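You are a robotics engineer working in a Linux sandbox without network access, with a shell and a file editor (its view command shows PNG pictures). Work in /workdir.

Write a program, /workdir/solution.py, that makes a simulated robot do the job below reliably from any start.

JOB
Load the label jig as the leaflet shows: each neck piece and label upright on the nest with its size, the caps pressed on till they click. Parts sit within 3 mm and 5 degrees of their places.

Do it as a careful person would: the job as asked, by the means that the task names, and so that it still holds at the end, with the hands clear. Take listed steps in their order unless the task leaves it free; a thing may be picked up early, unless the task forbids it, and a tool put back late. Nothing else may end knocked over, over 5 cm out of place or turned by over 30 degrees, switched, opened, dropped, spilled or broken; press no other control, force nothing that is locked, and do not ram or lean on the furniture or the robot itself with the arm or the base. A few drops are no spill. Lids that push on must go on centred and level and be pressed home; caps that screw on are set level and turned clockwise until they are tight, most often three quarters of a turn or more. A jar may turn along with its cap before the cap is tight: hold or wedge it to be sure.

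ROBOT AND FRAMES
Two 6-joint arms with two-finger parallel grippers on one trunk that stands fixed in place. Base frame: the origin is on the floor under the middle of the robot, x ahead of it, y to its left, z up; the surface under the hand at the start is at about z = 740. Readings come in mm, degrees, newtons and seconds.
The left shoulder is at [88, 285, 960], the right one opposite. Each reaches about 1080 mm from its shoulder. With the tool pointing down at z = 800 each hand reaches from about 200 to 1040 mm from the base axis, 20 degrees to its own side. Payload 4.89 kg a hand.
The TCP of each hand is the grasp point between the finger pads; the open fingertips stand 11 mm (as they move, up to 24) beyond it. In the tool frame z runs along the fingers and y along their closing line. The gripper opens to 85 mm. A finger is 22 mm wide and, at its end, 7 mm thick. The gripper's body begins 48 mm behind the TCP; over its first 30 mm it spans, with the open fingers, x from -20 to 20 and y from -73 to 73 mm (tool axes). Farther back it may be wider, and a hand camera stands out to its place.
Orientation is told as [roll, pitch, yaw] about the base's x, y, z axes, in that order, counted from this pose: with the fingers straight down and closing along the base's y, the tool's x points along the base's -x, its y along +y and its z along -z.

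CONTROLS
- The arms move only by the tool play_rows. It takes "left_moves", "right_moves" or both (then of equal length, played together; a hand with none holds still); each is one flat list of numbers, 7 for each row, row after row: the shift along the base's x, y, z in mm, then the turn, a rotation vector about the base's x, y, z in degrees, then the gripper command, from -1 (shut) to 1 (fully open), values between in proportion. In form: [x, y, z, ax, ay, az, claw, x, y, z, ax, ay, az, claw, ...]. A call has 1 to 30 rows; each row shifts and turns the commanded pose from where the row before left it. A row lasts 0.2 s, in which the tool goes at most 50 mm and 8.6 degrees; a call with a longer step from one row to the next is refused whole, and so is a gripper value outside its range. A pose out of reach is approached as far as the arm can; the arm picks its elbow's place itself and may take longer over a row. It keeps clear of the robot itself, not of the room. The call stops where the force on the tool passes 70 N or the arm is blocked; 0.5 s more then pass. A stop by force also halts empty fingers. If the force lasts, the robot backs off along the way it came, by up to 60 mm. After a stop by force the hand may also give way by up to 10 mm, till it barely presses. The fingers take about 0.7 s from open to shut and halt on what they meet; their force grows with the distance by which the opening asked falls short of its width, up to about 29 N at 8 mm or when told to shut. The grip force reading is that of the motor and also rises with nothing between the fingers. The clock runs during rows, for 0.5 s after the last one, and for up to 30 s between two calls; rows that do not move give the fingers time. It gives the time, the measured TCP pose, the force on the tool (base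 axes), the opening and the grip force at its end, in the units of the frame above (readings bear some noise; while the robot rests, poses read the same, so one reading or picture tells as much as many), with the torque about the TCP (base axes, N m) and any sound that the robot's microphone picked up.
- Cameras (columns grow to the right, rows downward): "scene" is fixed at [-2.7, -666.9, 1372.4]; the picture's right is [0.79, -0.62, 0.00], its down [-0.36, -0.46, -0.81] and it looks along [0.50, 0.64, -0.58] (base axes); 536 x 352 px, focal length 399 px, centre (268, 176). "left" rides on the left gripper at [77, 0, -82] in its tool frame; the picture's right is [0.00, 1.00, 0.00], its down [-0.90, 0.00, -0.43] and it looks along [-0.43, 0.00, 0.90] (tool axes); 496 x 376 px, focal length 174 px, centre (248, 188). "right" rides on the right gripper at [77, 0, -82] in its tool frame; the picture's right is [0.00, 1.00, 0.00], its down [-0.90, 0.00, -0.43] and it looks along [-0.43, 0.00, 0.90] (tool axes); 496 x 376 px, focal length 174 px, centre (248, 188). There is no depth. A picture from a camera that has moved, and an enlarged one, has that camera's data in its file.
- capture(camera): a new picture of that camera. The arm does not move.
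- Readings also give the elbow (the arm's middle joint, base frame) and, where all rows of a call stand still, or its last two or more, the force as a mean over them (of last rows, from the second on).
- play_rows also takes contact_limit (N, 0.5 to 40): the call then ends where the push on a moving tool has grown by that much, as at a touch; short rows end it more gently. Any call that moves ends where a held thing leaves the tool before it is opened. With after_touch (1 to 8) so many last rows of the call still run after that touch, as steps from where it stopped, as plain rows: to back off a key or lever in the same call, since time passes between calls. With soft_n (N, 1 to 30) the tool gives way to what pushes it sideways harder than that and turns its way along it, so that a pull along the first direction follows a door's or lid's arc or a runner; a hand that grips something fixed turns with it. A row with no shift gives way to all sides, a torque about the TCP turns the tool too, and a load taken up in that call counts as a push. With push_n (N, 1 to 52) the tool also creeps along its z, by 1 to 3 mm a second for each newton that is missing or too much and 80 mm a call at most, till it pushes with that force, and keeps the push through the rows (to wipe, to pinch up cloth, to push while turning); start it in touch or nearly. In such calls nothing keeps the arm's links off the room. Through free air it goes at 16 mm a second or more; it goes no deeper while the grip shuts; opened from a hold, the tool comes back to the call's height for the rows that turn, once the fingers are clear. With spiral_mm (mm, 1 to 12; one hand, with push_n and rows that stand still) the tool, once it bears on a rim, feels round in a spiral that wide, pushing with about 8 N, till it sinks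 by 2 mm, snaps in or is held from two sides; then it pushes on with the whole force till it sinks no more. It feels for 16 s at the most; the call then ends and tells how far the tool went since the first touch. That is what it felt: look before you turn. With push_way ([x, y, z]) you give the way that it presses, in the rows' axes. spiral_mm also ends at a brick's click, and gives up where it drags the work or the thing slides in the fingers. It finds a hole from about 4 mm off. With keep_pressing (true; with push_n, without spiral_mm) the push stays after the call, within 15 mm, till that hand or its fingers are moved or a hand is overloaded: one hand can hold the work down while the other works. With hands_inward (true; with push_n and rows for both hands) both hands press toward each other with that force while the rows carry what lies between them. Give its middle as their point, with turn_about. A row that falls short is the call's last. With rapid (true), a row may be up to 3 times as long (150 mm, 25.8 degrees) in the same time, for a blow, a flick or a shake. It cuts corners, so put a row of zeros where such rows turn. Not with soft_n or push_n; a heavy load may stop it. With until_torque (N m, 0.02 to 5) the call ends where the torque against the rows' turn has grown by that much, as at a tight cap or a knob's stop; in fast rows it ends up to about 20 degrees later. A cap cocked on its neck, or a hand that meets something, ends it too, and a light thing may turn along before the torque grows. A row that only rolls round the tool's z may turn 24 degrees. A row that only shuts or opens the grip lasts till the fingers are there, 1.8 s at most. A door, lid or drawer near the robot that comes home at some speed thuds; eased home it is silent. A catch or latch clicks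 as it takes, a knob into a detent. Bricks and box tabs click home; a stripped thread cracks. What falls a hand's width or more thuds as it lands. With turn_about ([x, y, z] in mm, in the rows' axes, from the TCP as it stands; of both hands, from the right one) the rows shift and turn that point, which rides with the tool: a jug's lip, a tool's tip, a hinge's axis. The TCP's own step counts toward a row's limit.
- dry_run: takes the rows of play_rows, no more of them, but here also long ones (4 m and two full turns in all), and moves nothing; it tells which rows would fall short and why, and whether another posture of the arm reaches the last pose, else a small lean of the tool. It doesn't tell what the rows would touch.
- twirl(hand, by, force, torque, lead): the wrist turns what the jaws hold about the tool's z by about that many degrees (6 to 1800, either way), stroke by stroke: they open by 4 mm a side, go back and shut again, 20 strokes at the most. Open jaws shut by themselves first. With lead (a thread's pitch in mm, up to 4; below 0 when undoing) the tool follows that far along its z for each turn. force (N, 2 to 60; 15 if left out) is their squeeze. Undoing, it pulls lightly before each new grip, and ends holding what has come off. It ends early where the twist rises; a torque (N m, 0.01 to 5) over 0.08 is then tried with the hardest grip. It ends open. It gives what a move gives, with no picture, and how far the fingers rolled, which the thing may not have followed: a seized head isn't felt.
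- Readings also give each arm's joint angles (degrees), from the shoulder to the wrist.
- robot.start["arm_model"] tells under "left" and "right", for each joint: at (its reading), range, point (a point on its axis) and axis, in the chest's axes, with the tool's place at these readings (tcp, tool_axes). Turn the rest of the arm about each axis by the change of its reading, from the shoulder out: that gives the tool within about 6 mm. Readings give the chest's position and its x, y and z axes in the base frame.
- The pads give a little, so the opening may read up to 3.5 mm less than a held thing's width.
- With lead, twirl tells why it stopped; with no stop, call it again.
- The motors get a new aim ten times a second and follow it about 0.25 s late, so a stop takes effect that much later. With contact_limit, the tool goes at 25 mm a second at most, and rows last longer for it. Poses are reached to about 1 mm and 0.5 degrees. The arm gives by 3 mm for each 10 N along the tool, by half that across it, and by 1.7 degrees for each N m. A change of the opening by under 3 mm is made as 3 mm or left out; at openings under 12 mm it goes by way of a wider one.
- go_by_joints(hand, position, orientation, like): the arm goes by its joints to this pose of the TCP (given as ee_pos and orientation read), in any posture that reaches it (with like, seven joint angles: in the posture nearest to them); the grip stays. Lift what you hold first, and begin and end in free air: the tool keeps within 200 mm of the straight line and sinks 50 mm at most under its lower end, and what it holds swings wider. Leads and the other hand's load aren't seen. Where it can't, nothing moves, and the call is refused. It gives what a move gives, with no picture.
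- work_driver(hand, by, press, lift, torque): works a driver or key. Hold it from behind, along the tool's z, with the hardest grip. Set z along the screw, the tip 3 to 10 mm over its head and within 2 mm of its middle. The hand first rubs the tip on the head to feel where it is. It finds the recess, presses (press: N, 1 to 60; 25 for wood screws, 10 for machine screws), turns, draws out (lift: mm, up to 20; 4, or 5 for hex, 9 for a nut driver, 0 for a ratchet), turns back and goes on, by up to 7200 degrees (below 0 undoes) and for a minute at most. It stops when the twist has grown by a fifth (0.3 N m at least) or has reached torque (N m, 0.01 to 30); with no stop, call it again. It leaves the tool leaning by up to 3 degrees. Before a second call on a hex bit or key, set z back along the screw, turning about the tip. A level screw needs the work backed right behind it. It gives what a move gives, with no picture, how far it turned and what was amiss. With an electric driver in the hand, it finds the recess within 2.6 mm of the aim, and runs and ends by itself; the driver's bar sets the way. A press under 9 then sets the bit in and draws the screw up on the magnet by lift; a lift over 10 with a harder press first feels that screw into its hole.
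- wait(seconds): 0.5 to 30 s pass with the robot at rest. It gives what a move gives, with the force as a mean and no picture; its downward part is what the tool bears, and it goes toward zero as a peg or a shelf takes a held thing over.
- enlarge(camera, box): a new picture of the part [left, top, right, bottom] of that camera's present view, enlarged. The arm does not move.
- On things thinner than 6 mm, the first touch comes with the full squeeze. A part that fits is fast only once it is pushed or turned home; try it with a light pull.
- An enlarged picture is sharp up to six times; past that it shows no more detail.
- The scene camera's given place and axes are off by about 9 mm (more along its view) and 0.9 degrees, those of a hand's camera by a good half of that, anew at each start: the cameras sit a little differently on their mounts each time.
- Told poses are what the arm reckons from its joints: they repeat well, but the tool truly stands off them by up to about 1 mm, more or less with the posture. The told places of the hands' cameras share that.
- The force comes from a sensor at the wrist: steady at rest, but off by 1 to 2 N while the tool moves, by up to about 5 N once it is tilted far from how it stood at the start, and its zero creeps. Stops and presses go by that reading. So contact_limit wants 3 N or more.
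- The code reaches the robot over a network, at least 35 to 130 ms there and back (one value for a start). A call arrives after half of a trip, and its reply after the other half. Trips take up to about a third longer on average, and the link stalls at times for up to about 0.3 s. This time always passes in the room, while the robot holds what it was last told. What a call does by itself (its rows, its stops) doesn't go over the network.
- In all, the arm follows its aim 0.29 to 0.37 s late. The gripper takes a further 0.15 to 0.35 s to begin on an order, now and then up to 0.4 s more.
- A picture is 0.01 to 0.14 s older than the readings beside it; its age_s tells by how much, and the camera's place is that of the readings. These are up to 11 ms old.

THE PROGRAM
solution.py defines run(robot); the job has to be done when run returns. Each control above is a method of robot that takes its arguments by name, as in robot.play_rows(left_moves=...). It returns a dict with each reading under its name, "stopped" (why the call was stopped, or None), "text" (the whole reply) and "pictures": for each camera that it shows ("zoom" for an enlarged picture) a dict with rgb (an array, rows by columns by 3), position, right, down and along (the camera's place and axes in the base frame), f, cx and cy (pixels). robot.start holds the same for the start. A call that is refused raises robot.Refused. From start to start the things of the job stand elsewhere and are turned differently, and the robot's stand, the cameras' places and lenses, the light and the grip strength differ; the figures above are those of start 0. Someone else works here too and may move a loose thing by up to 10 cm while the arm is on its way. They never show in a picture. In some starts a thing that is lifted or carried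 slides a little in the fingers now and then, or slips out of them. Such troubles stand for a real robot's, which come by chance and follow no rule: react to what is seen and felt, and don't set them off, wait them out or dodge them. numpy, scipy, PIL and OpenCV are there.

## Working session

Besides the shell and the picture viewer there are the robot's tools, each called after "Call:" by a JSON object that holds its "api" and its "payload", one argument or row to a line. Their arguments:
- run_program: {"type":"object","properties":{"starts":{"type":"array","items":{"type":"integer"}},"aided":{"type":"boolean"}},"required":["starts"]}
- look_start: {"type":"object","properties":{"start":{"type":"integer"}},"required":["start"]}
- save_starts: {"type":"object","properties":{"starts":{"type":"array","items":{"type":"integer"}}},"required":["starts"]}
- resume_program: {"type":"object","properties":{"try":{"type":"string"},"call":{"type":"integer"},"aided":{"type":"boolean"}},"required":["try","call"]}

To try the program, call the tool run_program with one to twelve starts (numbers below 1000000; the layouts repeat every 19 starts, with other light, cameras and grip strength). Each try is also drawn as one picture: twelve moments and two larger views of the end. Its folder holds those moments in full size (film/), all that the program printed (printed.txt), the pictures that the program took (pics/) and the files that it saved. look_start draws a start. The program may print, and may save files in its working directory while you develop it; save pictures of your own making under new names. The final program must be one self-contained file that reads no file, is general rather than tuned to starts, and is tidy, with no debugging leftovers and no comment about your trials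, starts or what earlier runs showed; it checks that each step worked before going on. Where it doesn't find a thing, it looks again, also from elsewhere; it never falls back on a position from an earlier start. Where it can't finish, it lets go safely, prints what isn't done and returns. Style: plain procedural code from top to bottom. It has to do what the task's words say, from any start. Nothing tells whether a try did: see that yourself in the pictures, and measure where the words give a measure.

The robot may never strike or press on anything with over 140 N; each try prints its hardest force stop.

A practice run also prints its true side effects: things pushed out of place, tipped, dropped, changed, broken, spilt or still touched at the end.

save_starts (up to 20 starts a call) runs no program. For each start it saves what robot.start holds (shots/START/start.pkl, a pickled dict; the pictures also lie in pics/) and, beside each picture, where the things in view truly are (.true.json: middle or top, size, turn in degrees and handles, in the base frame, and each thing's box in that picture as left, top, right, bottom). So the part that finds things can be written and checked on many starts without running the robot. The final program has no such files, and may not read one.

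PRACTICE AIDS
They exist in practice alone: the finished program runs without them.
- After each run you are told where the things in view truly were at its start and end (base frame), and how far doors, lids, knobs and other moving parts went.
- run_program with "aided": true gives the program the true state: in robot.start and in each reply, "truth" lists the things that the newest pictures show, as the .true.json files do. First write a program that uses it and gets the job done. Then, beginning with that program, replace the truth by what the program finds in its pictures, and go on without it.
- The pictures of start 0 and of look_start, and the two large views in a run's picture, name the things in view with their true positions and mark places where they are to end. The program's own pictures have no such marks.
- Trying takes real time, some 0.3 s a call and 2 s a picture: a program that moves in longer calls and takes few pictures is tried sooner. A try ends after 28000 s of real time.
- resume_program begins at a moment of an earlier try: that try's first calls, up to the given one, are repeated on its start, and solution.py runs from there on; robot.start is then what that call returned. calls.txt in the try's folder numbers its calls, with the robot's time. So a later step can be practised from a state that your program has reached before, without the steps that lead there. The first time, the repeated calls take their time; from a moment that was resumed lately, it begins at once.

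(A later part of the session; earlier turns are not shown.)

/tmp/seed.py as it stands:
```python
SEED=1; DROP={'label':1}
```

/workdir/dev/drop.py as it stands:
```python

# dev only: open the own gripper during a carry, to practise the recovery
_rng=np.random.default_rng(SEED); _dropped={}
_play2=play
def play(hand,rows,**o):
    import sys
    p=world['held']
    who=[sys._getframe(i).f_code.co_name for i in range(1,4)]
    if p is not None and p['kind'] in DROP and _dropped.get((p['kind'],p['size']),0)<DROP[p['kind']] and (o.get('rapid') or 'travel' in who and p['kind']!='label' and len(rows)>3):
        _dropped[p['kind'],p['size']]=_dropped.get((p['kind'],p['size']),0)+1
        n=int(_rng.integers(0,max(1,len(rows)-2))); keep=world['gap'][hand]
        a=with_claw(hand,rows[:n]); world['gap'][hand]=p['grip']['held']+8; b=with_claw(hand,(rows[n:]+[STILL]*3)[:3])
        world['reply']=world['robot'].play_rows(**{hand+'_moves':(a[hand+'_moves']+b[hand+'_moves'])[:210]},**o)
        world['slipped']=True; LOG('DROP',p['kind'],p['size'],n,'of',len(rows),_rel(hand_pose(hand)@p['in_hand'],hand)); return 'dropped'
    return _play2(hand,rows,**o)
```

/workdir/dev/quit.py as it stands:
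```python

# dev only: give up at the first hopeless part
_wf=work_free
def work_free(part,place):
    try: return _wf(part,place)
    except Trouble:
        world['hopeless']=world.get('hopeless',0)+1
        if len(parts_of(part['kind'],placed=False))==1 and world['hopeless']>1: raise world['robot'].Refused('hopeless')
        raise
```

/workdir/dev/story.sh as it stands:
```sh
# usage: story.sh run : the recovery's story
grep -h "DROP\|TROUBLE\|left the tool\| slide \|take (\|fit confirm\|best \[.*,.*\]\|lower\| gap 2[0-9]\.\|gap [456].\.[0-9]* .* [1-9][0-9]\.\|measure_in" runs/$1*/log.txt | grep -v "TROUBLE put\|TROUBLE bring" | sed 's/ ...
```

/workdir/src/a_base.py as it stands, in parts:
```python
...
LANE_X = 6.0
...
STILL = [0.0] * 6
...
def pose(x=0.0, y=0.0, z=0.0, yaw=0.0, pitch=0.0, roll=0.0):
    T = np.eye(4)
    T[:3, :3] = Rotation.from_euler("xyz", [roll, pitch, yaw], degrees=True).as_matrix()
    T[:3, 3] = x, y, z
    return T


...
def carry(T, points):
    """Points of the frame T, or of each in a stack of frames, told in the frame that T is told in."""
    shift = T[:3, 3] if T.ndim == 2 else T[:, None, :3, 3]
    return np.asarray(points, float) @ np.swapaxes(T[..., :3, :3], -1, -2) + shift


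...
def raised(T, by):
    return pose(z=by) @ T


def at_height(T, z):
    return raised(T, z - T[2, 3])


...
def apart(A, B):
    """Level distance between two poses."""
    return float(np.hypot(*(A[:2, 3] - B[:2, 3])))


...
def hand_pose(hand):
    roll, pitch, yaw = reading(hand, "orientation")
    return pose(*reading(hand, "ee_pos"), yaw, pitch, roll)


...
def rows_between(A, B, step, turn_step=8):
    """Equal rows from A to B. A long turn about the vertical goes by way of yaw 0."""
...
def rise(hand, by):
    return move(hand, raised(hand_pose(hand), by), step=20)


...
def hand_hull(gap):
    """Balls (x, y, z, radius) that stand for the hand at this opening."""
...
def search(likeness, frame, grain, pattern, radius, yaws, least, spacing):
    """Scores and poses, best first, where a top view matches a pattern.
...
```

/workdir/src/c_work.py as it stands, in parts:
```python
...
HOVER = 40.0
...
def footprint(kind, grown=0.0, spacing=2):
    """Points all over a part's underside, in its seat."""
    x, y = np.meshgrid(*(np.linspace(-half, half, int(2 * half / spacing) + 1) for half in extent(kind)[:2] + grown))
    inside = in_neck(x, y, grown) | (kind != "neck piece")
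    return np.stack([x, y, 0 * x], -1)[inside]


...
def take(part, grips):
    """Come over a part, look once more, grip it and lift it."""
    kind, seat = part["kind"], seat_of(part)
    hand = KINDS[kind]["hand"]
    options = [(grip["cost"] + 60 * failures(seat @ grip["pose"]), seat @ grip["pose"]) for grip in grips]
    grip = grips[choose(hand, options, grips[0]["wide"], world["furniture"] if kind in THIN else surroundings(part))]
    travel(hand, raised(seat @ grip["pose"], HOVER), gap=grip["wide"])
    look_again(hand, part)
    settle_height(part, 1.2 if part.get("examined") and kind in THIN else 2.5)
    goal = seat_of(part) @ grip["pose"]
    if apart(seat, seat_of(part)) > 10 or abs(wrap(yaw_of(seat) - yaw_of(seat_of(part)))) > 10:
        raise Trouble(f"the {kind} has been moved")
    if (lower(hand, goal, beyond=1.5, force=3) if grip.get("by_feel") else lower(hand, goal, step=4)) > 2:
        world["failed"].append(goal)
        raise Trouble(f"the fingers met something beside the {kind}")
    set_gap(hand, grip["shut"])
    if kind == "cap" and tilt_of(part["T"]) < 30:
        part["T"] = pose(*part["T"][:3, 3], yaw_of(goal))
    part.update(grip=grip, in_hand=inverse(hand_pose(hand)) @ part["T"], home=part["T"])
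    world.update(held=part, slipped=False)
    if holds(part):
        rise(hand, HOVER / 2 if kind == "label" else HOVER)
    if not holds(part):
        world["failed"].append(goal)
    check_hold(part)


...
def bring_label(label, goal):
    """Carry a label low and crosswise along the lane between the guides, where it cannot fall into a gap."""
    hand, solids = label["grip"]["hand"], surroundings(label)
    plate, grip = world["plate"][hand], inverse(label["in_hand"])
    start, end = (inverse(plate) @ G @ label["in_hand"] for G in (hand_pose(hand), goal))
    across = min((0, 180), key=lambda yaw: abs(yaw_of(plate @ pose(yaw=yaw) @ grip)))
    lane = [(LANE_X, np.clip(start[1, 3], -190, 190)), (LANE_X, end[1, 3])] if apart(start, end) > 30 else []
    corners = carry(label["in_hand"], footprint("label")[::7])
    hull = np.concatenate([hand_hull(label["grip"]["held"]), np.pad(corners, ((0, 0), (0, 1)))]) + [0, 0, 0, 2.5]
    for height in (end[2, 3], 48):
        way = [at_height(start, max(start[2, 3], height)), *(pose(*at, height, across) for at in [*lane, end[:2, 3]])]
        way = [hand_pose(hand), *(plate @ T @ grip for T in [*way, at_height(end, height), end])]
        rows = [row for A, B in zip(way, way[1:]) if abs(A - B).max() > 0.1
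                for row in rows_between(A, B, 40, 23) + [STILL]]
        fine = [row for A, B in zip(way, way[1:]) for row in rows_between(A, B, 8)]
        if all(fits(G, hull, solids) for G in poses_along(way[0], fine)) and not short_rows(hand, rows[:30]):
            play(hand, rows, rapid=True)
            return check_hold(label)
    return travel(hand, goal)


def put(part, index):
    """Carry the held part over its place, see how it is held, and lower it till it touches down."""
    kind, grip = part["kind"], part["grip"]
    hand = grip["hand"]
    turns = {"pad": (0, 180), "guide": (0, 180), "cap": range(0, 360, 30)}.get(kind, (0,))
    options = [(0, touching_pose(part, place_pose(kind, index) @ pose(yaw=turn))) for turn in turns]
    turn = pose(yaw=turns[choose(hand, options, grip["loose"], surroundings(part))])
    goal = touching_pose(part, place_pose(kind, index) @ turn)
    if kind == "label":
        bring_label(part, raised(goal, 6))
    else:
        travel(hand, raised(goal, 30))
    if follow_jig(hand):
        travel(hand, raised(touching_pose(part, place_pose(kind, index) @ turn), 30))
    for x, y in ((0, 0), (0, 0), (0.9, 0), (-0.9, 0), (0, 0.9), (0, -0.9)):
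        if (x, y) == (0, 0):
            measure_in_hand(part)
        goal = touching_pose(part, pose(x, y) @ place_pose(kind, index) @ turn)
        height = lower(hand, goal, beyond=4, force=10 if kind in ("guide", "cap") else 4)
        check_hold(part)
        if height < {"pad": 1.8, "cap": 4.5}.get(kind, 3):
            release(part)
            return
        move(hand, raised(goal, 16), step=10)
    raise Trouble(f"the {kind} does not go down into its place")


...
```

```bash
cd /workdir && python3 - <<'EOF'
s=open('src/c_work.py').read()
old=s[s.index('    lane = [(LANE_X, np.clip'):s.index('        way = [hand_pose(hand), *(plate')]
new='''    corners = carry(label["in_hand"], footprint("label")[::7])
    hull = np.concatenate([hand_hull(label["grip"]["held"]), np.pad(corners, ((0, 0), (0, 1)))]) + [0, 0, 0, 2]
    for low, height in ((15.5, end[2, 3]), (end[2, 3], end[2, 3]), (48, 48)):
        lane = [(LANE_X, np.clip(start[1, 3], -190, 190), low), (LANE_X, end[1, 3], height)] * (apart(start, end) > 30)
        way = [at_height(start, max(start[2, 3], low if lane else height)),
               *(pose(*at, across) for at in [*lane, (*end[:2, 3], height)])]
'''
s=s.replace(old,new)
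s=s.replace('rise(hand, HOVER / 2 if kind == "label" else HOVER)','rise(hand, 13 if kind == "label" else HOVER)')
s=s.replace('bring_label(part, raised(goal, 6))','bring_label(part, raised(goal, 5))')
s=s.replace("for A, B in zip(way, way[1:]) if abs(A - B).max() > 0.1\n                for row in rows_between(A, B, 40, 23) + [STILL]]","for A, B in zip(way, way[1:]) if abs(A - B).max() > 0.9\n                for row in rows_between(A, B, 40, 23) + [STILL]]")
open('src/c_work.py','w').write(s)
EOF
sed -n '/^def bring_label/,/^def put/p' src/c_work.py
cat > dev/drops.py <<'EOF'
# usage: drops.py run-prefix : one line for each drop or slip
import sys,glob,re
for d in sorted(glob.glob(f'/workdir/runs/{sys.argv[1]}*')):
    L=open(d+'/log.txt').read().split('\n'); print('##',d.split('/')[-1],L[-2][:7],open(d+'/printed.txt').read().strip().split('\n')[-1])
    out={}; cur=None; kind=None
    for l in L:
        m=re.search(r"(take|examine|slide|work_free|put|confirm) \('([a-z ]+)', '?(\w+)'?\)",l)
        if m and 'TROUBLE' not in l: cur=m.group(2)[:3]+'-'+m.group(3); out.setdefault(cur,[])
        if cur is None: continue
        o=out[cur]
        if 'DROP' in l: o.append('DROP%s/%s'%tuple(re.search(r'(\d+) of (\d+)',l).groups()))
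        elif 'left the tool' in l: o.append('SLIP@'+l.split()[0])
        elif re.search(r'best \[\d+, ',l):
            p='('+' '.join('%.0f'%float(v) for v in l.split('|')[1].split())+')'
            if o and (o[-1]!=p) and not o[-1].startswith('('): o.append(p)
        elif m and m.group(1) in('take','slide') and 'TROUBLE' not in l: o.append(m.group(1))
        elif 'TROUBLE' in l and l.split()[2] not in('put','bring_label') or 'TROUBLE put' in l and 'not in the fingers' not in l: 
            t='!'+' '.join(l.split()[3:])[-22:]
            if t not in o[-2:]: o.append(t)
        elif 'fit confirm' in l and (not o or not o[-1].startswith('=')): o.append('=['+' '.join(l.split('| d')[1].split()[:4])+']')
    for k,o in out.items():
        if any(x[:4] in('DROP','SLIP') for x in o): print('  ',k,' '.join(o)[:420])
EOF
echo "SEED=int(abs(float(np.random.default_rng().random()))*1e6); DROP={'label':2}" > /tmp/seed.py; sed -i 's/n=int(_rng.integers(0,max(1,len(rows)-2)))/n=int(_rng.integers(0,max(1,len(rows)-3)))/' dev/drop.py; ./build.sh dev/log.py /tmp/seed.py dev/drop.py dev/quit.py; python3 dev/drops.py 034
```

```text
def bring_label(label, goal):
    """Carry a label low and crosswise along the lane between the guides, where it cannot fall into a gap."""
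    hand, solids = label["grip"]["hand"], surroundings(label)
    plate, grip = world["plate"][hand], inverse(label["in_hand"])
    start, end = (inverse(plate) @ G @ label["in_hand"] for G in (hand_pose(hand), goal))
    across = min((0, 180), key=lambda yaw: abs(yaw_of(plate @ pose(yaw=yaw) @ grip)))
    corners = carry(label["in_hand"], footprint("label")[::7])
    hull = np.concatenate([hand_hull(label["grip"]["held"]), np.pad(corners, ((0, 0), (0, 1)))]) + [0, 0, 0, 2]
    for low, height in ((15.5, end[2, 3]), (end[2, 3], end[2, 3]), (48, 48)):
        lane = [(LANE_X, np.clip(start[1, 3], -190, 190), low), (LANE_X, end[1, 3], height)] * (apart(start, end) > 30)
        way = [at_height(start, max(start[2, 3], low if lane else height)),
               *(pose(*at, across) for at in [*lane, (*end[:2, 3], height)])]
        way = [hand_pose(hand), *(plate @ T @ grip for T in [*way, at_height(end, height), end])]
        rows = [row for A, B in zip(way, way[1:]) if abs(A - B).max() > 0.9
                for row in rows_between(A, B, 40, 23) + [STILL]]
        fine = [row for A, B in zip(way, way[1:]) for row in rows_between(A, B, 8)]
        if all(fits(G, hull, solids) for G in poses_along(way[0], fine)) and not short_rows(hand, rows[:30]):
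            play(hand, rows, rapid=True)
            return check_hold(label)
    return travel(hand, goal)


def put(part, index):
## 034_start23  777.9  Not done: labels.
   lab-XL take DROP8/20
   lab-S take DROP9/21 (6 -20 13 -1 -0 -0) take =[0.3 0.2 0.2 0.8]
   lab-M take DROP12/18 (51 -60 13 -0 -0 -0) take =[-1.0 0.4 0.1 1.9]
   lab-L take DROP18/21 (-38 60 13 -120 -0 0) slide (-45 63 13 -109 -0 -0) slide (-37 60 13 -98 -0 -0) slide (-40 61 11 -95 -0 -7) !er be pinched nor slid (-40 61 11 -95 -0 -7)
```

```bash
cd /workdir && python3 - <<'EOF'
s=open('src/c_work.py').read()
s=s.replace("if abs(A - B).max() > 0.9\n","if abs((A - B) @ [50, 50, 50, 1]).max() > 0.9\n")
open('src/c_work.py','w').write(s)
EOF
./build.sh dev/log.py /tmp/seed.py dev/drop.py dev/quit.py; cp -r src src_036
```

```text
(no output)
```

Call:
{"api": "run_program", "payload": {
  "starts": [18,12,17,22,27,34]
}}

```text
start 18: the program ran to its end; ended at 875 s after 1006 calls; force stops 0; side effects: none; picture: runs/036_start18/film.png
truly, at the start (base frame, mm): label jig plate middle [445.0, -50.0, 757.0], turned -90.0 degrees; silicone pad middle [368.0, 314.0, 752.0], turned -90.0 degrees; small neck piece middle [535.0, 177.0, 756.0], turned -90.0 degrees; small neck label middle [385.0, -247.0, 755.0], turned -90.0 degrees; silicone pad middle [368.0, 176.0, 752.0], turned -90.0 degrees; medium neck piece middle [452.0, 177.0, 756.0], turned -90.0 degrees; medium neck label middle [525.0, -247.0, 755.0], turned -90.0 degrees; silicone pad middle [263.0, 273.0, 752.0], turned 19.0 degrees; large neck piece middle [535.0, 313.0, 756.0], turned -90.0 degrees; large neck label middle [315.0, -247.0, 755.0], turned -90.0 degrees; silicone pad middle [277.0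, 158.0, 752.0], turned -87.0 degrees; extra large neck piece middle [452.0, 313.0, 756.0], turned -90.0 degrees; extra large neck label middle [455.0, -247.0, 755.0], turned -90.0 degrees; window guide middle [410.0, -375.0, 765.0], turned 0.0 degrees; window guide middle [410.0, -450.0, 765.0], turned 0.0 degrees; clamp cap middle [573.0, -340.0, 756.0], turned -64.0 degrees
truly, at the end (base frame, mm): label jig plate middle [444.0, -50.0, 757.0], turned -90.0 degrees; silicone pad middle [406.0, 10.0, 756.0], turned -90.0 degrees; small neck piece middle [496.0, 10.0, 761.0], turned -90.0 degrees; small neck label middle [496.0, 9.0, 762.0], turned -89.0 degrees; silicone pad middle [496.0, -110.0, 756.0], turned -90.0 degrees; medium neck piece middle [495.0, -113.0, 761.0], turned -90.0 degrees; medium neck label middle [495.0, -111.0, 762.0], turned -91.0 degrees; silicone pad middle [497.0, 10.0, 756.0], turned 90.0 degrees; large neck piece middle [407.0, 10.0, 761.0], turned -90.0 degrees; large neck label middle [449.0, -190.0, 754.0], turned 180.0 degrees; silicone pad middle [406.0, -110.0, 756.0], turned -90.0 degrees; extra large neck piece middle [406.0, -110.0, 761.0], turned -90.0 degrees; extra large neck label middle [450.0, -204.0, 746.0], turned 0.0 degrees; window guide middle [495.0, -50.0, 772.0], turned 90.0 degrees; window guide middle [405.0, -50.0, 772.0], turned 90.0 degrees; clamp cap middle [405.0, -174.0, 773.0], turned -64.0 degrees
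Trying again: the neck piece does not sit true.
Trying again: the neck piece does not sit true.
Trying again: the neck piece does not sit true.
Trying again: a label is not in the fingers.
Trying again: a label is not where it was.
Trying again: the fingers met something beside the label.
Trying again: a label is not in the fingers.
Trying again: a label is not in the fingers.
Trying again: a label is not in the fingers.
Trying again: a label is not in the fingers.
Trying again: a label is not in the fingers.
Trying again: a label is not in the fingers.
Trying again: a label is not in the fingers.
Trying again: the fingers met something beside the label.
Trying again: the right hand finds no way to [429.  11. 777.].
Trying again: the fingers met something beside the label.
Stopped: not every label could be loaded.
Not done: labels.

start 12: the program ran to its end; ended at 867 s after 926 calls; force stops 0; side effects: none; picture: runs/036_start12/film.png
truly, at the start (base frame, mm): label jig plate middle [545.0, -150.0, 757.0], turned -90.0 degrees; silicone pad middle [468.0, 214.0, 752.0], turned -90.0 degrees; small neck piece middle [635.0, 77.0, 756.0], turned -90.0 degrees; small neck label middle [485.0, -347.0, 755.0], turned -90.0 degrees; silicone pad middle [468.0, 76.0, 752.0], turned -90.0 degrees; medium neck piece middle [552.0, 77.0, 756.0], turned -90.0 degrees; medium neck label middle [625.0, -347.0, 755.0], turned -90.0 degrees; silicone pad middle [363.0, 261.0, 752.0], turned 163.0 degrees; large neck piece middle [635.0, 213.0, 756.0], turned -90.0 degrees; large neck label middle [415.0, -347.0, 755.0], turned -90.0 degrees; silicone pad middle [365.0, 131.0, 752.0], turned -93.0 degrees; extra large neck piece middle [552.0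, 213.0, 756.0], turned -90.0 degrees; extra large neck label middle [555.0, -347.0, 755.0], turned -90.0 degrees; window guide middle [510.0, -475.0, 765.0], turned 0.0 degrees; window guide middle [510.0, -550.0, 765.0], turned 0.0 degrees; clamp cap middle [635.0, -412.0, 756.0], turned -96.0 degrees
truly, at the end (base frame, mm): label jig plate middle [545.0, -150.0, 757.0], turned -90.0 degrees; silicone pad middle [597.0, -90.0, 756.0], turned -90.0 degrees; small neck piece middle [596.0, -90.0, 761.0], turned -90.0 degrees; small neck label middle [596.0, -91.0, 762.0], turned -89.0 degrees; silicone pad middle [597.0, -210.0, 756.0], turned -90.0 degrees; medium neck piece middle [596.0, -210.0, 761.0], turned -90.0 degrees; medium neck label middle [596.0, -211.0, 762.0], turned -89.0 degrees; silicone pad middle [507.0, -90.0, 756.0], turned 90.0 degrees; large neck piece middle [508.0, -89.0, 761.0], turned -90.0 degrees; large neck label middle [506.0, -90.0, 762.0], turned -90.0 degrees; silicone pad middle [507.0, -210.0, 756.0], turned -90.0 degrees; extra large neck piece middle [506.0, -207.0, 761.0], turned -90.0 degrees; extra large neck label middle [505.0, -208.0, 762.0], turned -89.0 degrees; window guide middle [596.0, -149.0, 772.0], turned 90.0 degrees; window guide middle [505.0, -149.0, 772.0], turned 90.0 degrees; clamp cap middle [506.0, -274.0, 773.0], turned -98.0 degrees
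Trying again: the left hand stopped on its way (stopped in row 13 (left hand): the held thing left the tool; the commanded pose is now the measured one).
Trying again: the neck piece does not sit true.
Trying again: a label is not in the fingers.
Trying again: a label is not in the fingers.
Trying again: a label is not in the fingers.
Trying again: a label is not in the fingers.
Trying again: a label is not in the fingers.
Trying again: a label is not in the fingers.
Trying again: a label is not in the fingers.
Trying again: a label is not in the fingers.
The jig is loaded.

start 17: the program ran to its end; ended at 994 s after 1087 calls; force stops 0; side effects: none; picture: runs/036_start17/film.png
truly, at the start (base frame, mm): label jig plate middle [495.0, -50.0, 757.0], turned -90.0 degrees; silicone pad middle [418.0, 314.0, 752.0], turned -90.0 degrees; small neck piece middle [585.0, 177.0, 756.0], turned -90.0 degrees; small neck label middle [435.0, -247.0, 755.0], turned -90.0 degrees; silicone pad middle [418.0, 176.0, 752.0], turned -90.0 degrees; medium neck piece middle [502.0, 177.0, 756.0], turned -90.0 degrees; medium neck label middle [575.0, -247.0, 755.0], turned -90.0 degrees; silicone pad middle [313.0, 298.0, 752.0], turned -54.0 degrees; large neck piece middle [585.0, 313.0, 756.0], turned -90.0 degrees; large neck label middle [365.0, -247.0, 755.0], turned -90.0 degrees; silicone pad middle [314.0, 159.0, 752.0], turned -78.0 degrees; extra large neck piece middle [502.0, 313.0, 756.0], turned -90.0 degrees; extra large neck label middle [505.0, -247.0, 755.0], turned -90.0 degrees; window guide middle [460.0, -375.0, 765.0], turned 0.0 degrees; window guide middle [460.0, -450.0, 765.0], turned 0.0 degrees; clamp cap middle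 [595.0, -308.0, 756.0], turned -139.0 degrees
truly, at the end (base frame, mm): label jig plate middle [495.0, -50.0, 757.0], turned -90.0 degrees; silicone pad middle [547.0, 10.0, 756.0], turned -90.0 degrees; small neck piece middle [545.0, 10.0, 761.0], turned -90.0 degrees; small neck label middle [539.0, -2.0, 765.0], turned -15.0 degrees; silicone pad middle [546.0, -110.0, 756.0], turned -90.0 degrees; medium neck piece middle [546.0, -110.0, 761.0], turned -91.0 degrees; medium neck label middle [553.0, -245.0, 753.0], turned -117.0 degrees; silicone pad middle [457.0, 10.0, 756.0], turned -90.0 degrees; large neck piece middle [456.0, 10.0, 761.0], turned -90.0 degrees; large neck label middle [456.0, 10.0, 762.0], turned -89.0 degrees; silicone pad middle [457.0, -111.0, 756.0], turned -90.0 degrees; extra large neck piece middle [457.0, -110.0, 761.0], turned -90.0 degrees; extra large neck label middle [458.0, -108.0, 765.0], turned -78.0 degrees; window guide middle [546.0, -51.0, 772.0], turned 90.0 degrees; window guide middle [457.0, -50.0, 772.0], turned -90.0 degrees; clamp cap middle [456.0, 74.0, 773.0], turned -139.0 degrees
Trying again: a label is not in the fingers.
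Trying again: a label is not in the fingers.
Trying again: a label is not in the fingers.
Trying again: a label is not in the fingers.
Trying again: a label is not where it was.
Trying again: a label is not in the fingers.
Trying again: the right hand finds no way to [ 551. -109.  789.].
Trying again: the right hand finds no way to [ 552. -110.  789.].
Trying again: a label is not in the fingers.
Trying again: a label is not in the fingers.
Trying again: a label is not in the fingers.
Trying again: the right hand finds no way to [ 552. -110.  789.].
Trying again: the right hand finds no way to [ 552. -110.  789.].
Stopped: not every label could be loaded.
Not done: labels.

start 22: the program ran to its end; ended at 847 s after 931 calls; force stops 0; side effects: none; picture: runs/036_start22/film.png
truly, at the start (base frame, mm): label jig plate middle [445.0, 0.0, 757.0], turned -90.0 degrees; silicone pad middle [368.0, 364.0, 752.0], turned -90.0 degrees; small neck piece middle [535.0, 227.0, 756.0], turned -90.0 degrees; small neck label middle [373.0, -194.0, 755.0], turned -90.0 degrees; silicone pad middle [368.0, 226.0, 752.0], turned -90.0 degrees; medium neck piece middle [452.0, 227.0, 756.0], turned -90.0 degrees; medium neck label middle [513.0, -193.0, 755.0], turned -90.0 degrees; silicone pad middle [265.0, 428.0, 752.0], turned -85.0 degrees; large neck piece middle [535.0, 363.0, 756.0], turned -90.0 degrees; large neck label middle [303.0, -194.0, 755.0], turned -90.0 degrees; silicone pad middle [282.0, 226.0, 752.0], turned -90.0 degrees; extra large neck piece middle [452.0, 363.0, 756.0], turned -90.0 degrees; extra large neck label middle [443.0, -193.0, 755.0], turned -90.0 degrees; window guide middle [398.0, -322.0, 765.0],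 turned 0.0 degrees; window guide middle [399.0, -397.0, 765.0], turned 0.0 degrees; clamp cap middle [544.0, -259.0, 756.0], turned -166.0 degrees
truly, at the end (base frame, mm): label jig plate middle [445.0, 0.0, 757.0], turned -90.0 degrees; silicone pad middle [497.0, 60.0, 756.0], turned -90.0 degrees; small neck piece middle [497.0, 60.0, 761.0], turned -90.0 degrees; small neck label middle [496.0, 60.0, 762.0], turned -89.0 degrees; silicone pad middle [498.0, -60.0, 756.0], turned -90.0 degrees; medium neck piece middle [497.0, -58.0, 761.0], turned -90.0 degrees; medium neck label middle [496.0, -60.0, 762.0], turned -90.0 degrees; silicone pad middle [407.0, 60.0, 756.0], turned -90.0 degrees; large neck piece middle [407.0, 60.0, 761.0], turned -90.0 degrees; large neck label middle [318.0, -43.0, 740.0], turned 163.0 degrees; silicone pad middle [407.0, -60.0, 756.0], turned -90.0 degrees; extra large neck piece middle [407.0, -60.0, 761.0], turned -89.0 degrees; extra large neck label middle [409.0, -59.0, 765.0], turned -9.0 degrees; window guide middle [497.0, 0.0, 772.0], turned 90.0 degrees; window guide middle [407.0, 1.0, 772.0], turned -90.0 degrees; clamp cap middle [406.0, -124.0, 773.0], turned -166.0 degrees
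Trying again: a label is not in the fingers.
Trying again: a label is not in the fingers.
Trying again: the right hand finds no way to [406. -59. 785.].
Trying again: the right hand finds no way to [407. -58. 785.].
Trying again: a label is not in the fingers.
Trying again: a label is not in the fingers.
Trying again: a label is not in the fingers.
Trying again: a label is not in the fingers.
Trying again: a label is not in the fingers.
Trying again: a label is not in the fingers.
Trying again: the label does not sit true.
Trying again: a label is not where it was.
Trying again: the right hand finds no way to [407. -60. 785.].
Stopped: not every label could be loaded.
Not done: labels.

start 27: the program ran to its end; ended at 1027 s after 1195 calls; force stops 0; side effects: none; picture: runs/036_start27/film.png
truly, at the start (base frame, mm): label jig plate middle [445.0, -50.0, 757.0], turned -90.0 degrees; silicone pad middle [368.0, 314.0, 752.0], turned -90.0 degrees; small neck piece middle [535.0, 177.0, 756.0], turned -90.0 degrees; small neck label middle [385.0, -247.0, 755.0], turned -90.0 degrees; silicone pad middle [368.0, 176.0, 752.0], turned -90.0 degrees; medium neck piece middle [452.0, 177.0, 756.0], turned -90.0 degrees; medium neck label middle [525.0, -247.0, 755.0], turned -90.0 degrees; silicone pad middle [264.0, 353.0, 752.0], turned 12.0 degrees; large neck piece middle [535.0, 313.0, 756.0], turned -90.0 degrees; large neck label middle [315.0, -247.0, 755.0], turned -90.0 degrees; silicone pad middle [267.0, 122.0, 752.0], turned 177.0 degrees; extra large neck piece middle [452.0, 313.0, 756.0], turned -90.0 degrees; extra large neck label middle [455.0, -247.0, 755.0], turned -90.0 degrees; window guide middle [410.0,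 -375.0, 765.0], turned 0.0 degrees; window guide middle [410.0, -450.0, 765.0], turned 0.0 degrees; clamp cap middle [574.0, -238.0, 756.0], turned -100.0 degrees
truly, at the end (base frame, mm): label jig plate middle [445.0, -50.0, 757.0], turned -90.0 degrees; silicone pad middle [497.0, 10.0, 756.0], turned -90.0 degrees; small neck piece middle [497.0, 10.0, 761.0], turned -90.0 degrees; small neck label middle [496.0, 10.0, 762.0], turned -90.0 degrees; silicone pad middle [497.0, -110.0, 756.0], turned -90.0 degrees; medium neck piece middle [499.0, -109.0, 761.0], turned -90.0 degrees; medium neck label middle [501.0, -110.0, 765.0], turned 177.0 degrees; silicone pad middle [407.0, 10.0, 756.0], turned 90.0 degrees; large neck piece middle [407.0, 10.0, 761.0], turned -90.0 degrees; large neck label middle [407.0, 11.0, 762.0], turned -91.0 degrees; silicone pad middle [408.0, -109.0, 756.0], turned 90.0 degrees; extra large neck piece middle [409.0, -110.0, 761.0], turned -90.0 degrees; extra large neck label middle [408.0, -110.0, 762.0], turned -90.0 degrees; window guide middle [496.0, -49.0, 772.0], turned 90.0 degrees; window guide middle [407.0, -51.0, 772.0], turned -90.0 degrees; clamp cap middle [406.0, 74.0, 773.0], turned -100.0 degrees
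Trying again: the neck piece does not sit true.
Trying again: the label has been moved.
Trying again: a label is not in the fingers.
Trying again: a label is not in the fingers.
Trying again: a label is not in the fingers.
Trying again: a label is not in the fingers.
Trying again: a label is not in the fingers.
Trying again: the right hand finds no way to [ 496. -110.  784.].
Trying again: the right hand finds no way to [ 497. -109.  784.].
Trying again: a label is not in the fingers.
Trying again: a label is not in the fingers.
Trying again: the right hand finds no way to [ 505. -110.  784.].
Trying again: the right hand finds no way to [ 497. -110.  784.].
Trying again: the right hand finds no way to [ 502. -109.  784.].
Stopped: not every label could be loaded.
Not done: labels.

start 34: the program ran to its end; ended at 1096 s after 1106 calls; force stops 0; side effects: none; picture: runs/036_start34/film.png
truly, at the start (base frame, mm): label jig plate middle [445.0, 0.0, 757.0], turned -90.0 degrees; silicone pad middle [368.0, 364.0, 752.0], turned -90.0 degrees; small neck piece middle [535.0, 227.0, 756.0], turned -90.0 degrees; small neck label middle [385.0, -197.0, 755.0], turned -90.0 degrees; silicone pad middle [368.0, 226.0, 752.0], turned -90.0 degrees; medium neck piece middle [452.0, 227.0, 756.0], turned -90.0 degrees; medium neck label middle [525.0, -197.0, 755.0], turned -90.0 degrees; silicone pad middle [249.0, 378.0, 752.0], turned 65.0 degrees; large neck piece middle [535.0, 363.0, 756.0], turned -90.0 degrees; large neck label middle [315.0, -197.0, 755.0], turned -90.0 degrees; silicone pad middle [255.0, 244.0, 752.0], turned 135.0 degrees; extra large neck piece middle [452.0, 363.0, 756.0], turned -90.0 degrees; extra large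 neck label middle [455.0, -197.0, 755.0], turned -90.0 degrees; window guide middle [410.0, -325.0, 765.0], turned 0.0 degrees; window guide middle [410.0, -400.0, 765.0], turned 0.0 degrees; clamp cap middle [596.0, -268.0, 749.0], turned 93.0 degrees
truly, at the end (base frame, mm): label jig plate middle [445.0, 0.0, 757.0], turned -90.0 degrees; silicone pad middle [497.0, 60.0, 756.0], turned -90.0 degrees; small neck piece middle [497.0, 60.0, 761.0], turned -90.0 degrees; small neck label middle [496.0, 61.0, 762.0], turned -89.0 degrees; silicone pad middle [497.0, -60.0, 756.0], turned -90.0 degrees; medium neck piece middle [498.0, -61.0, 761.0], turned -90.0 degrees; medium neck label middle [496.0, -60.0, 762.0], turned -90.0 degrees; silicone pad middle [408.0, 60.0, 756.0], turned 90.0 degrees; large neck piece middle [408.0, 60.0, 761.0], turned -90.0 degrees; large neck label middle [406.0, 60.0, 762.0], turned -90.0 degrees; silicone pad middle [407.0, -60.0, 756.0], turned 90.0 degrees; extra large neck piece middle [406.0, -60.0, 761.0], turned -90.0 degrees; extra large neck label middle [407.0, -60.0, 762.0], turned -90.0 degrees; window guide middle [495.0, -1.0, 772.0], turned -90.0 degrees; window guide middle [406.0, 0.0, 772.0], turned -90.0 degrees; clamp cap middle [496.0, -124.0, 773.0], turned 138.0 degrees
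Trying again: the fingers met something beside the cap.
Trying again: the fingers met something beside the cap.
Trying again: the fingers met something beside the cap.
Trying again: a label is not in the fingers.
Trying again: a label is not in the fingers.
Trying again: a label is not in the fingers.
Trying again: the fingers met something beside the label.
Trying again: a label is not in the fingers.
Trying again: a label is not in the fingers.
Trying again: a label is not in the fingers.
Trying again: a label is not in the fingers.
Trying again: a label is not in the fingers.
The jig is loaded.
```

```bash
cd /workdir; python3 dev/drops.py 036
```

```text
## 036_start12  867.3  The jig is loaded.
   pad-None take =[-0.3 0.1 0.4 -0.1] take =[-0.8 0.3 0.0 0.2] take =[-0.5 0.0 0.1 0.0] take SLIP@154.4 SLIP@154.4 (-38 60 0 90 -0 -0) =[-0.1 0.6 0.6 0.3]
   lab-XL take DROP4/18 (6 -190 3 180 0 -0) take DROP6/15 (5 -60 13 179 0 0) take =[0.3 -0.4 -0.0 0.4]
   lab-S take DROP10/21 (6 0 13 -180 0 -0) take DROP0/13 (6 -1 13 179 0 -0) take =[0.4 -0.1 0.2 0.7]
   lab-M take DROP10/18 (19 -60 9 180 19 0) take DROP0/10 (8 -55 13 179 0 -0) take =[0.5 0.5 0.3 0.7]
   lab-L take DROP9/21 (6 -15 13 180 0 0) slide (6 -12 13 180 0 -0) take DROP7/13 (-39 59 13 -180 0 0) take =[-0.5 -0.3 0.1 0.5]
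## 036_start17  993.8  Not done: labels.
   lab-XL take DROP14/18 (-39 -60 13 -42 0 -0) slide (-31 -54 13 -58 0 -0) take ! is not in the fingers (-32 -55 13 -59 0 -0) slide (-43 -58 12 -77 -0 -0) slide
   lab-S take DROP16/21 (52 60 13 -158 0 0) take DROP6/17 (50 58 13 -36 -0 0) slide (39 37 10 -17 -0 14) take ! is not in the fingers
   lab-M take DROP4/18 (59 -194 0 -118 5 9) take ! to [ 551. -109. 789.] (59 -194 0 -118 5 9) take ! to [ 552. -110. 789.] (59 -194 0 -117 5 9) take ! to [ 552. -110. 789.] (59 -195 0 -117 4 9) take ! to [ 552. -110. 789.]
   lab-L take DROP4/21 (8 -191 3 179 0 0) take DROP0/18 (6 -191 3 -180 0 0) take =[0.5 0.1 -0.2 0.6]
## 036_start18  874.6  Not done: labels.
   lab-XL take DROP5/18 (4 -156 -8 -0 0 -16) take !el is not where it was (4 -155 -6 0 0 -25) take !thing beside the label
   lab-S take DROP4/21 (7 -193 3 -179 0 0) take DROP9/18 (7 57 13 179 0 0) take SLIP@635.0 (51 59 10 -88 0 -0)
   lab-M take DROP12/18 (49 -62 13 -0 0 -0) take DROP0/7 (50 -61 13 -0 -0 -0) take =[0.8 0.3 0.1 -0.6]
   lab-L take DROP5/21 (5 -150 4 180 -0 -36) take ! is not in the fingers (5 -150 4 180 -0 -38) take !thing beside the label (7 -150 -10 180 0 32) take !way to [429. 11. 777.] (5 -154 -6 180 0 23) take !thing beside the label
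## 036_start22  847.3  Not done: labels.
   lab-XL take DROP2/18 (5 -190 3 -22 12 -4) take DROP11/16 (-36 -60 13 -8 0 0) take !ay to [406. -59. 785.] (-37 -60 13 -8 0 0) take !ay to [407. -58. 785.] (-37 -58 13 -9 0 0) take !ay to [407. -60. 785.]
   lab-M take DROP12/18 (53 -59 13 0 -0 0) take DROP1/7 (51 -58 13 0 0 0) take =[0.3 0.3 0.0 0.1]
   lab-S take DROP12/21 (8 62 13 0 -0 0) take DROP1/12 (6 63 13 -0 -0 -0) take =[0.2 0.7 -0.0 0.5]
   lab-L take DROP1/21 (-90 -191 1 -59 -6 9) take DROP2/22 (-61 -188 2 -40 9 -7) take =[-5.5 -4.3 -0.2 -0.2] !abel does not sit true (-43 67 12 -90 1 0)
## 036_start27 1027.1  Not done: labels.
   lab-M take !e label has been moved (80 -196 3 -90 0 -0) take DROP12/18 (51 -60 12 178 0 0) take ! to [ 496. -110. 784.] (52 -60 13 178 0 0) take ! to [ 497. -109. 784.] (53 -60 13 178 -0 0) take ! to [ 505. -110. 784.] (54 -60 13 178 0 0) take ! to [ 497. -110. 784.] (54 -60 12 177 -0 0) take ! to [ 502. -109. 784.]
   lab-XL take DROP13/18 (-38 -59 13 -168 -0 0) take DROP2/7 (-39 -59 13 -169 -0 0) take =[-0.7 2.5 -0.1 -0.0]
   lab-S take DROP9/21 (6 -16 13 180 -0 0) take DROP0/13 (5 -12 12 -178 0 -0) take =[-0.2 0.6 -0.2 -0.3]
   lab-L take DROP13/21 (2 61 13 -0 0 -0) take DROP7/12 (-40 61 13 -10 0 -0) take =[-0.9 0.6 -0.1 -1.1]
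## 036_start34 1095.5  The jig is loaded.
   lab-XL take DROP0/18 (9 -195 3 -70 0 -0) take DROP8/18 (6 -78 12 1 -0 0) take =[0.0 0.6 -0.0 -0.1]
   lab-S take DROP5/21 (6 -161 -4 1 -0 -0) take !thing beside the label (6 -161 -4 1 -0 -0) take DROP18/28 (22 59 10 180 21 0) take =[-0.5 0.5 0.2 0.5]
   lab-M take DROP14/18 (50 -59 12 -28 -0 0) slide (36 -96 13 -15 -0 0) take DROP7/16 (43 -61 13 2 -0 -0) take =[0.4 0.6 0.1 -0.5]
   lab-L take DROP9/21 (5 -19 13 -0 -0 0) take DROP6/13 (-31 61 13 0 -0 -0) take =[-0.5 -0.1 0.0 0.4]
```

```bash
cd /workdir
for r in 036_start18 036_start12; do echo $r; grep -n "fit confirm.*neck\|nudge_neck" runs/$r/log.txt | cut -c1-140; done; grep -n "XL\|guide" runs/036_start12/log.txt | grep "lower\|measure\|confirm \[" | cut -c1-150 | head -20
```

```text
036_start18
88: 187.0    fit confirm [59] neck piece M | 50.6 -60.9 8.2 -90.1 0.0 0.1 | d 0.9 -1.4 0.2 -0.1 0.0 0.1 | s 0.94
100: 206.8    fit confirm [63] neck piece S | 54.4 59.3 8.4 -90.5 0.1 0.2 | d 0.7 2.4 0.4 -0.5 0.1 0.2 | s 0.99
106: 215.1 nudge_neck ('neck piece', 'S') call 222
111: 223.5    fit confirm [67] neck piece S | 51.2 60.2 8.1 -90.0 -0.0 -0.2 | d -0.2 -0.8 0.1 0.0 -0.0 -0.2 | s 1.00
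125: 251.0    fit confirm [74] neck piece XL | -34.9 -60.3 8.5 -89.9 0.1 0.1 | d 0.3 3.1 0.5 0.1 0.1 0.1 | s 0.95
131: 259.2 nudge_neck ('neck piece', 'XL') call 273
136: 267.9    fit confirm [78] neck piece XL | -37.7 -60.0 8.1 -90.2 -0.1 -0.0 | d 0.0 0.3 0.1 -0.2 -0.1 -0.0 | s 0.98
150: 295.2    fit confirm [85] neck piece L | -33.6 60.2 8.1 -89.8 0.1 0.1 | d -0.2 4.4 0.1 0.2 0.1 0.1 | s 0.95
156: 303.4 nudge_neck ('neck piece', 'L') call 324
161: 312.1    fit confirm [89] neck piece L | -37.1 59.7 7.9 -89.9 -0.0 -0.0 | d 0.3 0.9 -0.1 0.1 -0.0 -0.0 | s 0.98
163: 314.2    fit confirm [91] neck piece XL | -37.7 -60.0 8.3 -90.1 0.0 -0.3 | d -0.0 0.3 0.3 -0.1 0.0 -0.3 | s 0.95
165: 314.2    fit confirm [92] neck piece M | 51.0 -60.9 8.2 -90.0 0.0 -0.0 | d 0.9 -1.0 0.2 -0.0 0.0 -0.0 | s 0.97
167: 314.2    fit confirm [93] neck piece S | 51.2 60.3 8.0 -90.0 -0.2 -0.1 | d -0.3 -0.8 0.0 0.0 -0.2 -0.1 | s 0.98
169: 314.2    fit confirm [94] neck piece L | -37.4 59.8 8.3 -90.0 0.0 -0.2 | d 0.2 0.6 0.3 0.0 0.0 -0.2 | s 0.95
036_start12
91: 197.7    fit confirm [62] neck piece M | 51.4 -59.7 8.4 -90.2 -0.2 0.0 | d -0.3 -0.6 0.4 -0.2 -0.2 0.0 | s 0.93
103: 218.8    fit confirm [66] neck piece S | 53.4 61.3 8.4 -89.9 -0.1 -0.2 | d -1.3 1.4 0.4 0.1 -0.1 -0.2 | s 0.99
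109: 227.8 nudge_neck ('neck piece', 'S') call 230
114: 237.1    fit confirm [70] neck piece S | 51.8 60.3 8.1 -90.4 -0.2 0.2 | d -0.3 -0.2 0.1 -0.4 -0.2 0.2 | s 1.00
128: 266.3    fit confirm [77] neck piece XL | -38.8 -59.7 8.4 -90.0 0.2 0.1 | d -0.3 -0.8 0.4 -0.0 0.2 0.1 | s 0.93
145: 302.3    fit confirm [87] neck piece L | -37.0 60.1 8.1 -89.8 0.3 0.1 | d -0.1 1.0 0.1 0.2 0.3 0.1 | s 0.94
147: 306.2    fit confirm [89] neck piece S | 51.5 60.5 8.5 -90.3 -0.2 0.3 | d -0.5 -0.5 0.5 -0.3 -0.2 0.3 | s 0.98
149: 306.2    fit confirm [90] neck piece M | 51.6 -59.7 8.3 -90.1 0.1 0.2 | d -0.3 -0.4 0.3 -0.1 0.1 0.2 | s 0.95
151: 306.2    fit confirm [91] neck piece XL | -38.7 -59.3 8.4 -89.9 0.0 -0.4 | d -0.7 -0.7 0.4 0.1 0.0 -0.4 | s 0.95
153: 306.2    fit confirm [92] neck piece L | -37.0 60.4 8.5 -89.9 0.2 -0.3 | d -0.4 1.0 0.5 0.1 0.2 -0.3 | s 0.94
123: 257.9    fit measure_in_hand [76] neck piece XL | -38.3 -59.6 42.0 -90.4 -0.1 0.6 | d -0.7 0.6 0.3 -0.4 -0.2 0.9 | s 0.92
128: 266.3    fit confirm [77] neck piece XL | -38.8 -59.7 8.4 -90.0 0.2 0.1 | d -0.3 -0.8 0.4 -0.0 0.2 0.1 | s 0.93
151: 306.2    fit confirm [91] neck piece XL | -38.7 -59.3 8.4 -89.9 0.0 -0.4 | d -0.7 -0.7 0.4 0.1 0.0 -0.4 | s 0.95
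163: 325.4    fit measure_in_hand [98] guide None | 50.6 0.5 39.0 -90.2 0.1 0.1 | d 0.3 -0.5 -0.2 -0.5 -0.1 0.1 | s 1.00
167: 332.3    fit confirm [99] guide None | 50.6 0.2 9.9 -90.1 0.0 0.2 | d -0.2 -0.4 0.4 -0.1 0.0 0.2 | s 1.00
174: 346.2    fit measure_in_hand [102] guide None | -40.0 0.1 39.3 -90.5 2.2 -0.1 | d -0.2 -0.6 -0.2 -0.4 2.1 0.0 | s 1.00
178: 353.2    fit confirm [103] guide None | -39.1 -0.2 9.8 -89.7 0.1 0.1 | d 0.2 -0.1 0.3 0.3 0.1 0.1 | s 0.98
180: 356.9    fit confirm [105] guide None | -39.1 -0.0 9.4 -89.6 -0.2 1.1 | d 0.0 -0.1 -0.1 0.4 -0.2 1.1 | s 0.97
182: 356.9    fit confirm [106] guide None | 50.7 0.4 9.6 -90.2 -0.1 0.3 | d -0.4 -0.3 0.1 -0.2 -0.1 0.3 | s 1.00
328: 577.9    fit measure_in_hand [170] label XL | -39.4 -60.2 21.7 -90.7 0.2 -0.0 | d 0.4 -0.6 0.4 -0.3 0.4 -0.1 | s 0.93
333: 583.9    fit confirm [171] label XL | -39.4 -60.3 9.5 -89.6 0.1 0.0 | d 0.3 -0.4 -0.0 0.4 0.1 0.0 | s 1.00
505: 862.0    fit confirm [247] label XL | -39.5 -57.8 9.3 -89.4 0.2 0.1 | d -2.2 -0.5 -0.2 0.6 0.2 0.1 | s 1.00
```

```bash
cd /workdir; sh dev/story.sh 036_start12 | awk '$1>584' | grep -v " gap " | cut -c1-150 | head -48
```

```text
 591.8    best [172, 173, 174] label S | -59.8 -197.0 3.3 -90.0 -0.0 -0.2 | s 1.00
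 591.8 take ('label', 'S') call 616
 599.5    lower -59.6 -196.7 22.6 90.0 -0.0 0.0 -> 0.1 
 606.0 DROP label S 10 of 21 5.6 60.8 21.4 179.9 0.1 -0.1
 625.8    best [183, 184, 185] label S | 6.0 0.3 12.7 -180.0 0.3 -0.1 | s 0.99
 625.8 take ('label', 'S') call 656
 632.0    lower 6.4 0.1 31.7 0.0 -0.0 0.0 -> 0.2 
 636.5 DROP label S 0 of 13 5.8 30.5 18.1 179.9 0.2 0.0
 654.0    best [192, 193, 194] label S | 5.5 -1.0 12.7 178.6 0.3 -0.1 | s 0.98
 654.0 take ('label', 'S') call 691
 660.2    lower 5.8 -1.1 31.7 -1.4 -0.0 0.0 -> 0.4 
 667.5    fit measure_in_hand [197] label S | 50.4 59.6 21.8 -90.8 0.6 1.0 | s 0.83
 669.6    lower 51.5 60.2 36.9 91.0 1.0 1.0 -> -0.4 
 674.3    fit confirm [198] label S | 50.9 59.6 9.7 -89.3 0.4 0.1 | s 1.00
 682.3    best [199, 200, 201] label M | 80.4 -197.0 3.1 -90.1 -0.2 0.0 | s 0.96
 682.3 take ('label', 'M') call 720
 690.1    lower 80.5 -196.3 22.6 90.0 -0.0 0.0 -> 0.1 
 696.5 DROP label M 10 of 18 50.9 -60.3 21.2 179.9 -0.3 -0.1
 712.6    best [207, 208, 209] label M | 19.3 -59.6 9.2 179.8 19.4 0.0 | s 0.99
 712.6 take ('label', 'M') call 754
 719.4    lower 31.4 -59.6 36.0 -0.3 -0.0 0.0 -> -0.5 
 723.9 DROP label M 0 of 10 28.7 -59.9 21.5 179.8 -0.1 0.1
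 739.5    best [215, 216, 217] label L | -129.7 -197.2 2.9 -89.9 -0.1 -0.2 | s 1.00
 739.5 take ('label', 'L') call 788
 747.2    lower -129.8 -196.9 22.6 90.0 -0.0 0.0 -> -0.7 
 754.6 DROP label L 9 of 21 6.2 60.5 22.2 179.8 -0.1 0.0
 767.1    best [222, 223, 224] label L | 5.9 -15.0 12.7 179.6 0.2 0.1 | s 1.00
 767.1 slide ('label', 'L') 30 call 818 fingers 0.0 24.6 3.8 -90.0 20.0 0.0 | 5.9 -15.0 12.1 179.6 -0.0 0.0 -> 5.9 -12.0 12.1 179.6 -0.0 0.0 floor 10.
 775.7    lower 5.8 -33.8 35.7 89.6 20.0 0.0 -> -0.2 
 787.6    best [225, 226, 227] label L | 5.5 -12.3 12.7 179.5 0.2 -0.1 | s 0.98
 787.6 take ('label', 'L') call 838
 793.7    lower 5.9 -12.4 31.7 -0.5 -0.0 0.0 -> -0.0 
 800.0 DROP label L 7 of 13 -39.0 59.6 22.0 -134.7 0.2 0.4
 812.4    best [232, 233, 234] label L | -38.9 58.9 12.7 -179.9 0.2 0.1 | s 0.99
 812.4 take ('label', 'L') call 868
 820.0    lower -38.5 58.8 33.0 0.1 -0.0 0.0 -> -0.8 
 826.2    fit measure_in_hand [237] label L | -38.8 59.5 21.3 -90.3 -0.1 0.1 | s 0.88
 828.2    lower -38.7 60.4 36.5 90.2 0.4 0.1 -> -0.1 
 832.0    fit confirm [238] label L | -39.3 60.5 9.6 -89.5 0.3 0.0 | s 1.00
 840.0    best [239, 240, 241] label M | 8.4 -54.6 12.7 179.2 0.2 -0.0 | s 0.99
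 840.0 take ('label', 'M') call 897
 846.1    lower 8.8 -54.7 31.7 -0.8 -0.0 0.0 -> -0.4 
 852.5    fit measure_in_hand [244] label M | 50.9 -60.0 23.0 -90.4 0.6 0.1 | s 0.90
 854.5    lower 51.4 -58.8 36.6 90.3 0.8 0.0 -> -0.3 
 858.3    fit confirm [245] label M | 51.5 -60.5 9.8 -89.3 0.3 0.0 | s 1.00
 862.0    fit confirm [247] label XL | -39.5 -57.8 9.3 -89.4 0.2 0.1 | s 1.00
 862.0    fit confirm [248] label S | 51.0 59.5 9.6 -89.2 0.3 -0.1 | s 1.00
 862.0    fit confirm [249] label L | -39.0 60.4 9.4 -89.5 0.1 0.1 | s 1.00
```

```bash
cd /workdir && sh dev/story.sh 036_start22 | awk '$1>700' | grep -v " gap " | cut -c1-150 | head -36; python3 - <<'EOF'
import re
L=open('/workdir/runs/036_start18/log.txt').read().split('\n')
for i,l in enumerate(L):
    if 'met something' in l and 'TROUBLE take' in l: print('\n'.join(x[:200] for x in L[i-2:i]))
EOF
```

```text
 705.6    lower 6.7 62.8 31.3 -0.1 -0.0 0.0 -> -0.2 
 711.5    fit measure_in_hand [210] label S | 51.5 61.2 22.8 -90.0 -0.5 -0.1 | s 0.83
 713.5    lower 51.0 58.9 36.5 -90.0 0.3 -0.2 -> -0.8 
 717.2    fit confirm [211] label S | 51.7 59.8 9.5 -89.5 -0.3 -0.1 | s 1.00
 724.5    best [212, 213, 214] label L | -142.0 -192.8 2.9 -89.7 -0.0 -0.1 | s 0.86
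 724.5 take ('label', 'L') call 786
 731.9    lower -142.1 -192.7 22.6 -89.7 -0.0 0.0 -> -0.9 
 736.5 DROP label L 1 of 21 6.1 -189.7 15.0 -0.0 0.1 0.2
 747.9    best [219, 220, 221] label L | -89.8 -191.2 1.1 -58.6 -5.5 9.1 | s 0.99
 747.9 take ('label', 'L') call 816
 756.0    lower -82.4 -209.6 24.2 -57.1 4.3 9.1 -> -1.7 
 760.1 DROP label L 2 of 22 5.9 -190.7 22.4 0.2 0.3 -0.2
 771.6    best [226, 227, 228] label L | -60.6 -188.4 2.1 -39.5 8.7 -7.2 | s 0.98
 771.6 take ('label', 'L') call 846
 778.1    lower -74.8 -173.0 24.9 -39.5 8.7 -7.2 -> -0.6 
 785.4    fit measure_in_hand [231] label L | -37.6 59.7 21.5 -88.9 -1.1 2.4 | s 0.98
 787.5    lower -38.9 84.2 37.4 -90.7 0.8 -2.3 -> -1.1 
 791.3    fit confirm [232] label L | -43.3 65.5 9.3 -90.2 0.6 0.1 | s 0.50
 791.3 TROUBLE confirm the label does not sit true
 799.5    best [233, 234, 235] label L | -43.1 66.7 11.7 -90.0 0.8 0.3 | s 0.50
 799.5    best [233, 234, 235] label L | -42.4 68.6 22.6 -88.7 -23.0 -1.5 | s 0.45
 799.5    best [233, 234, 235] label L | -43.1 66.7 11.7 -89.9 0.8 0.2 | s 0.50
 821.8    best [246, 247, 248] label XL | -36.8 -58.5 12.7 -9.2 0.0 0.1 | s 0.98
 821.8 take ('label', 'XL') call 914
 830.2    lower -36.8 -57.9 28.3 80.8 -0.0 0.0 -> -2.2 
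 838.9    lower -36.6 -57.8 26.6 80.6 -0.3 -0.0 -> 0.4 
 557.8    fit look_again [172] label XL | 4.6 -155.0 -6.3 -0.0 0.1 -24.7 | d 0.3 0.1 -0.0 -0.1 0.0 -0.0 | s 1.00
 560.8    lower 4.6 -148.8 9.9 90.0 44.7 0.1 -> 15.4 err -11.2 0.4 10.6 -0.1 0.0 -0.2 [-0.4, 0.2, 2.6] [0.17, -0.1, 0.03] stopped in row 12 (right hand)
 814.7    fit recognise [258] label L | 4.7 -151.7 1.9 -179.9 -2.9 39.0 | d -0.0 3.4 -2.0 0.3 -2.9 38.9 | s 0.77
 818.2    lower 5.4 -144.0 15.7 -88.3 -29.0 -2.9 -> 5.4 err 3.5 -0.6 4.1 0.3 0.8 -0.0 [-1.7, -0.4, 1.3] [0.08, -0.05, 0.02] stopped in row 12 (right hand)
 864.1    fit look_again [266] label L | 5.1 -153.5 -6.0 179.8 0.2 22.6 | d 0.3 -0.2 0.0 0.1 0.0 0.0 | s 1.00
 868.5    lower 5.1 -161.6 11.3 -90.2 45.0 -0.0 -> 2.4 err -1.7 0.2 1.8 0.1 0.1 -0.3 [0.2, 0.7, -0.3] [0.01, 0.08, 0.03] stopped in row 19 (right hand)
```

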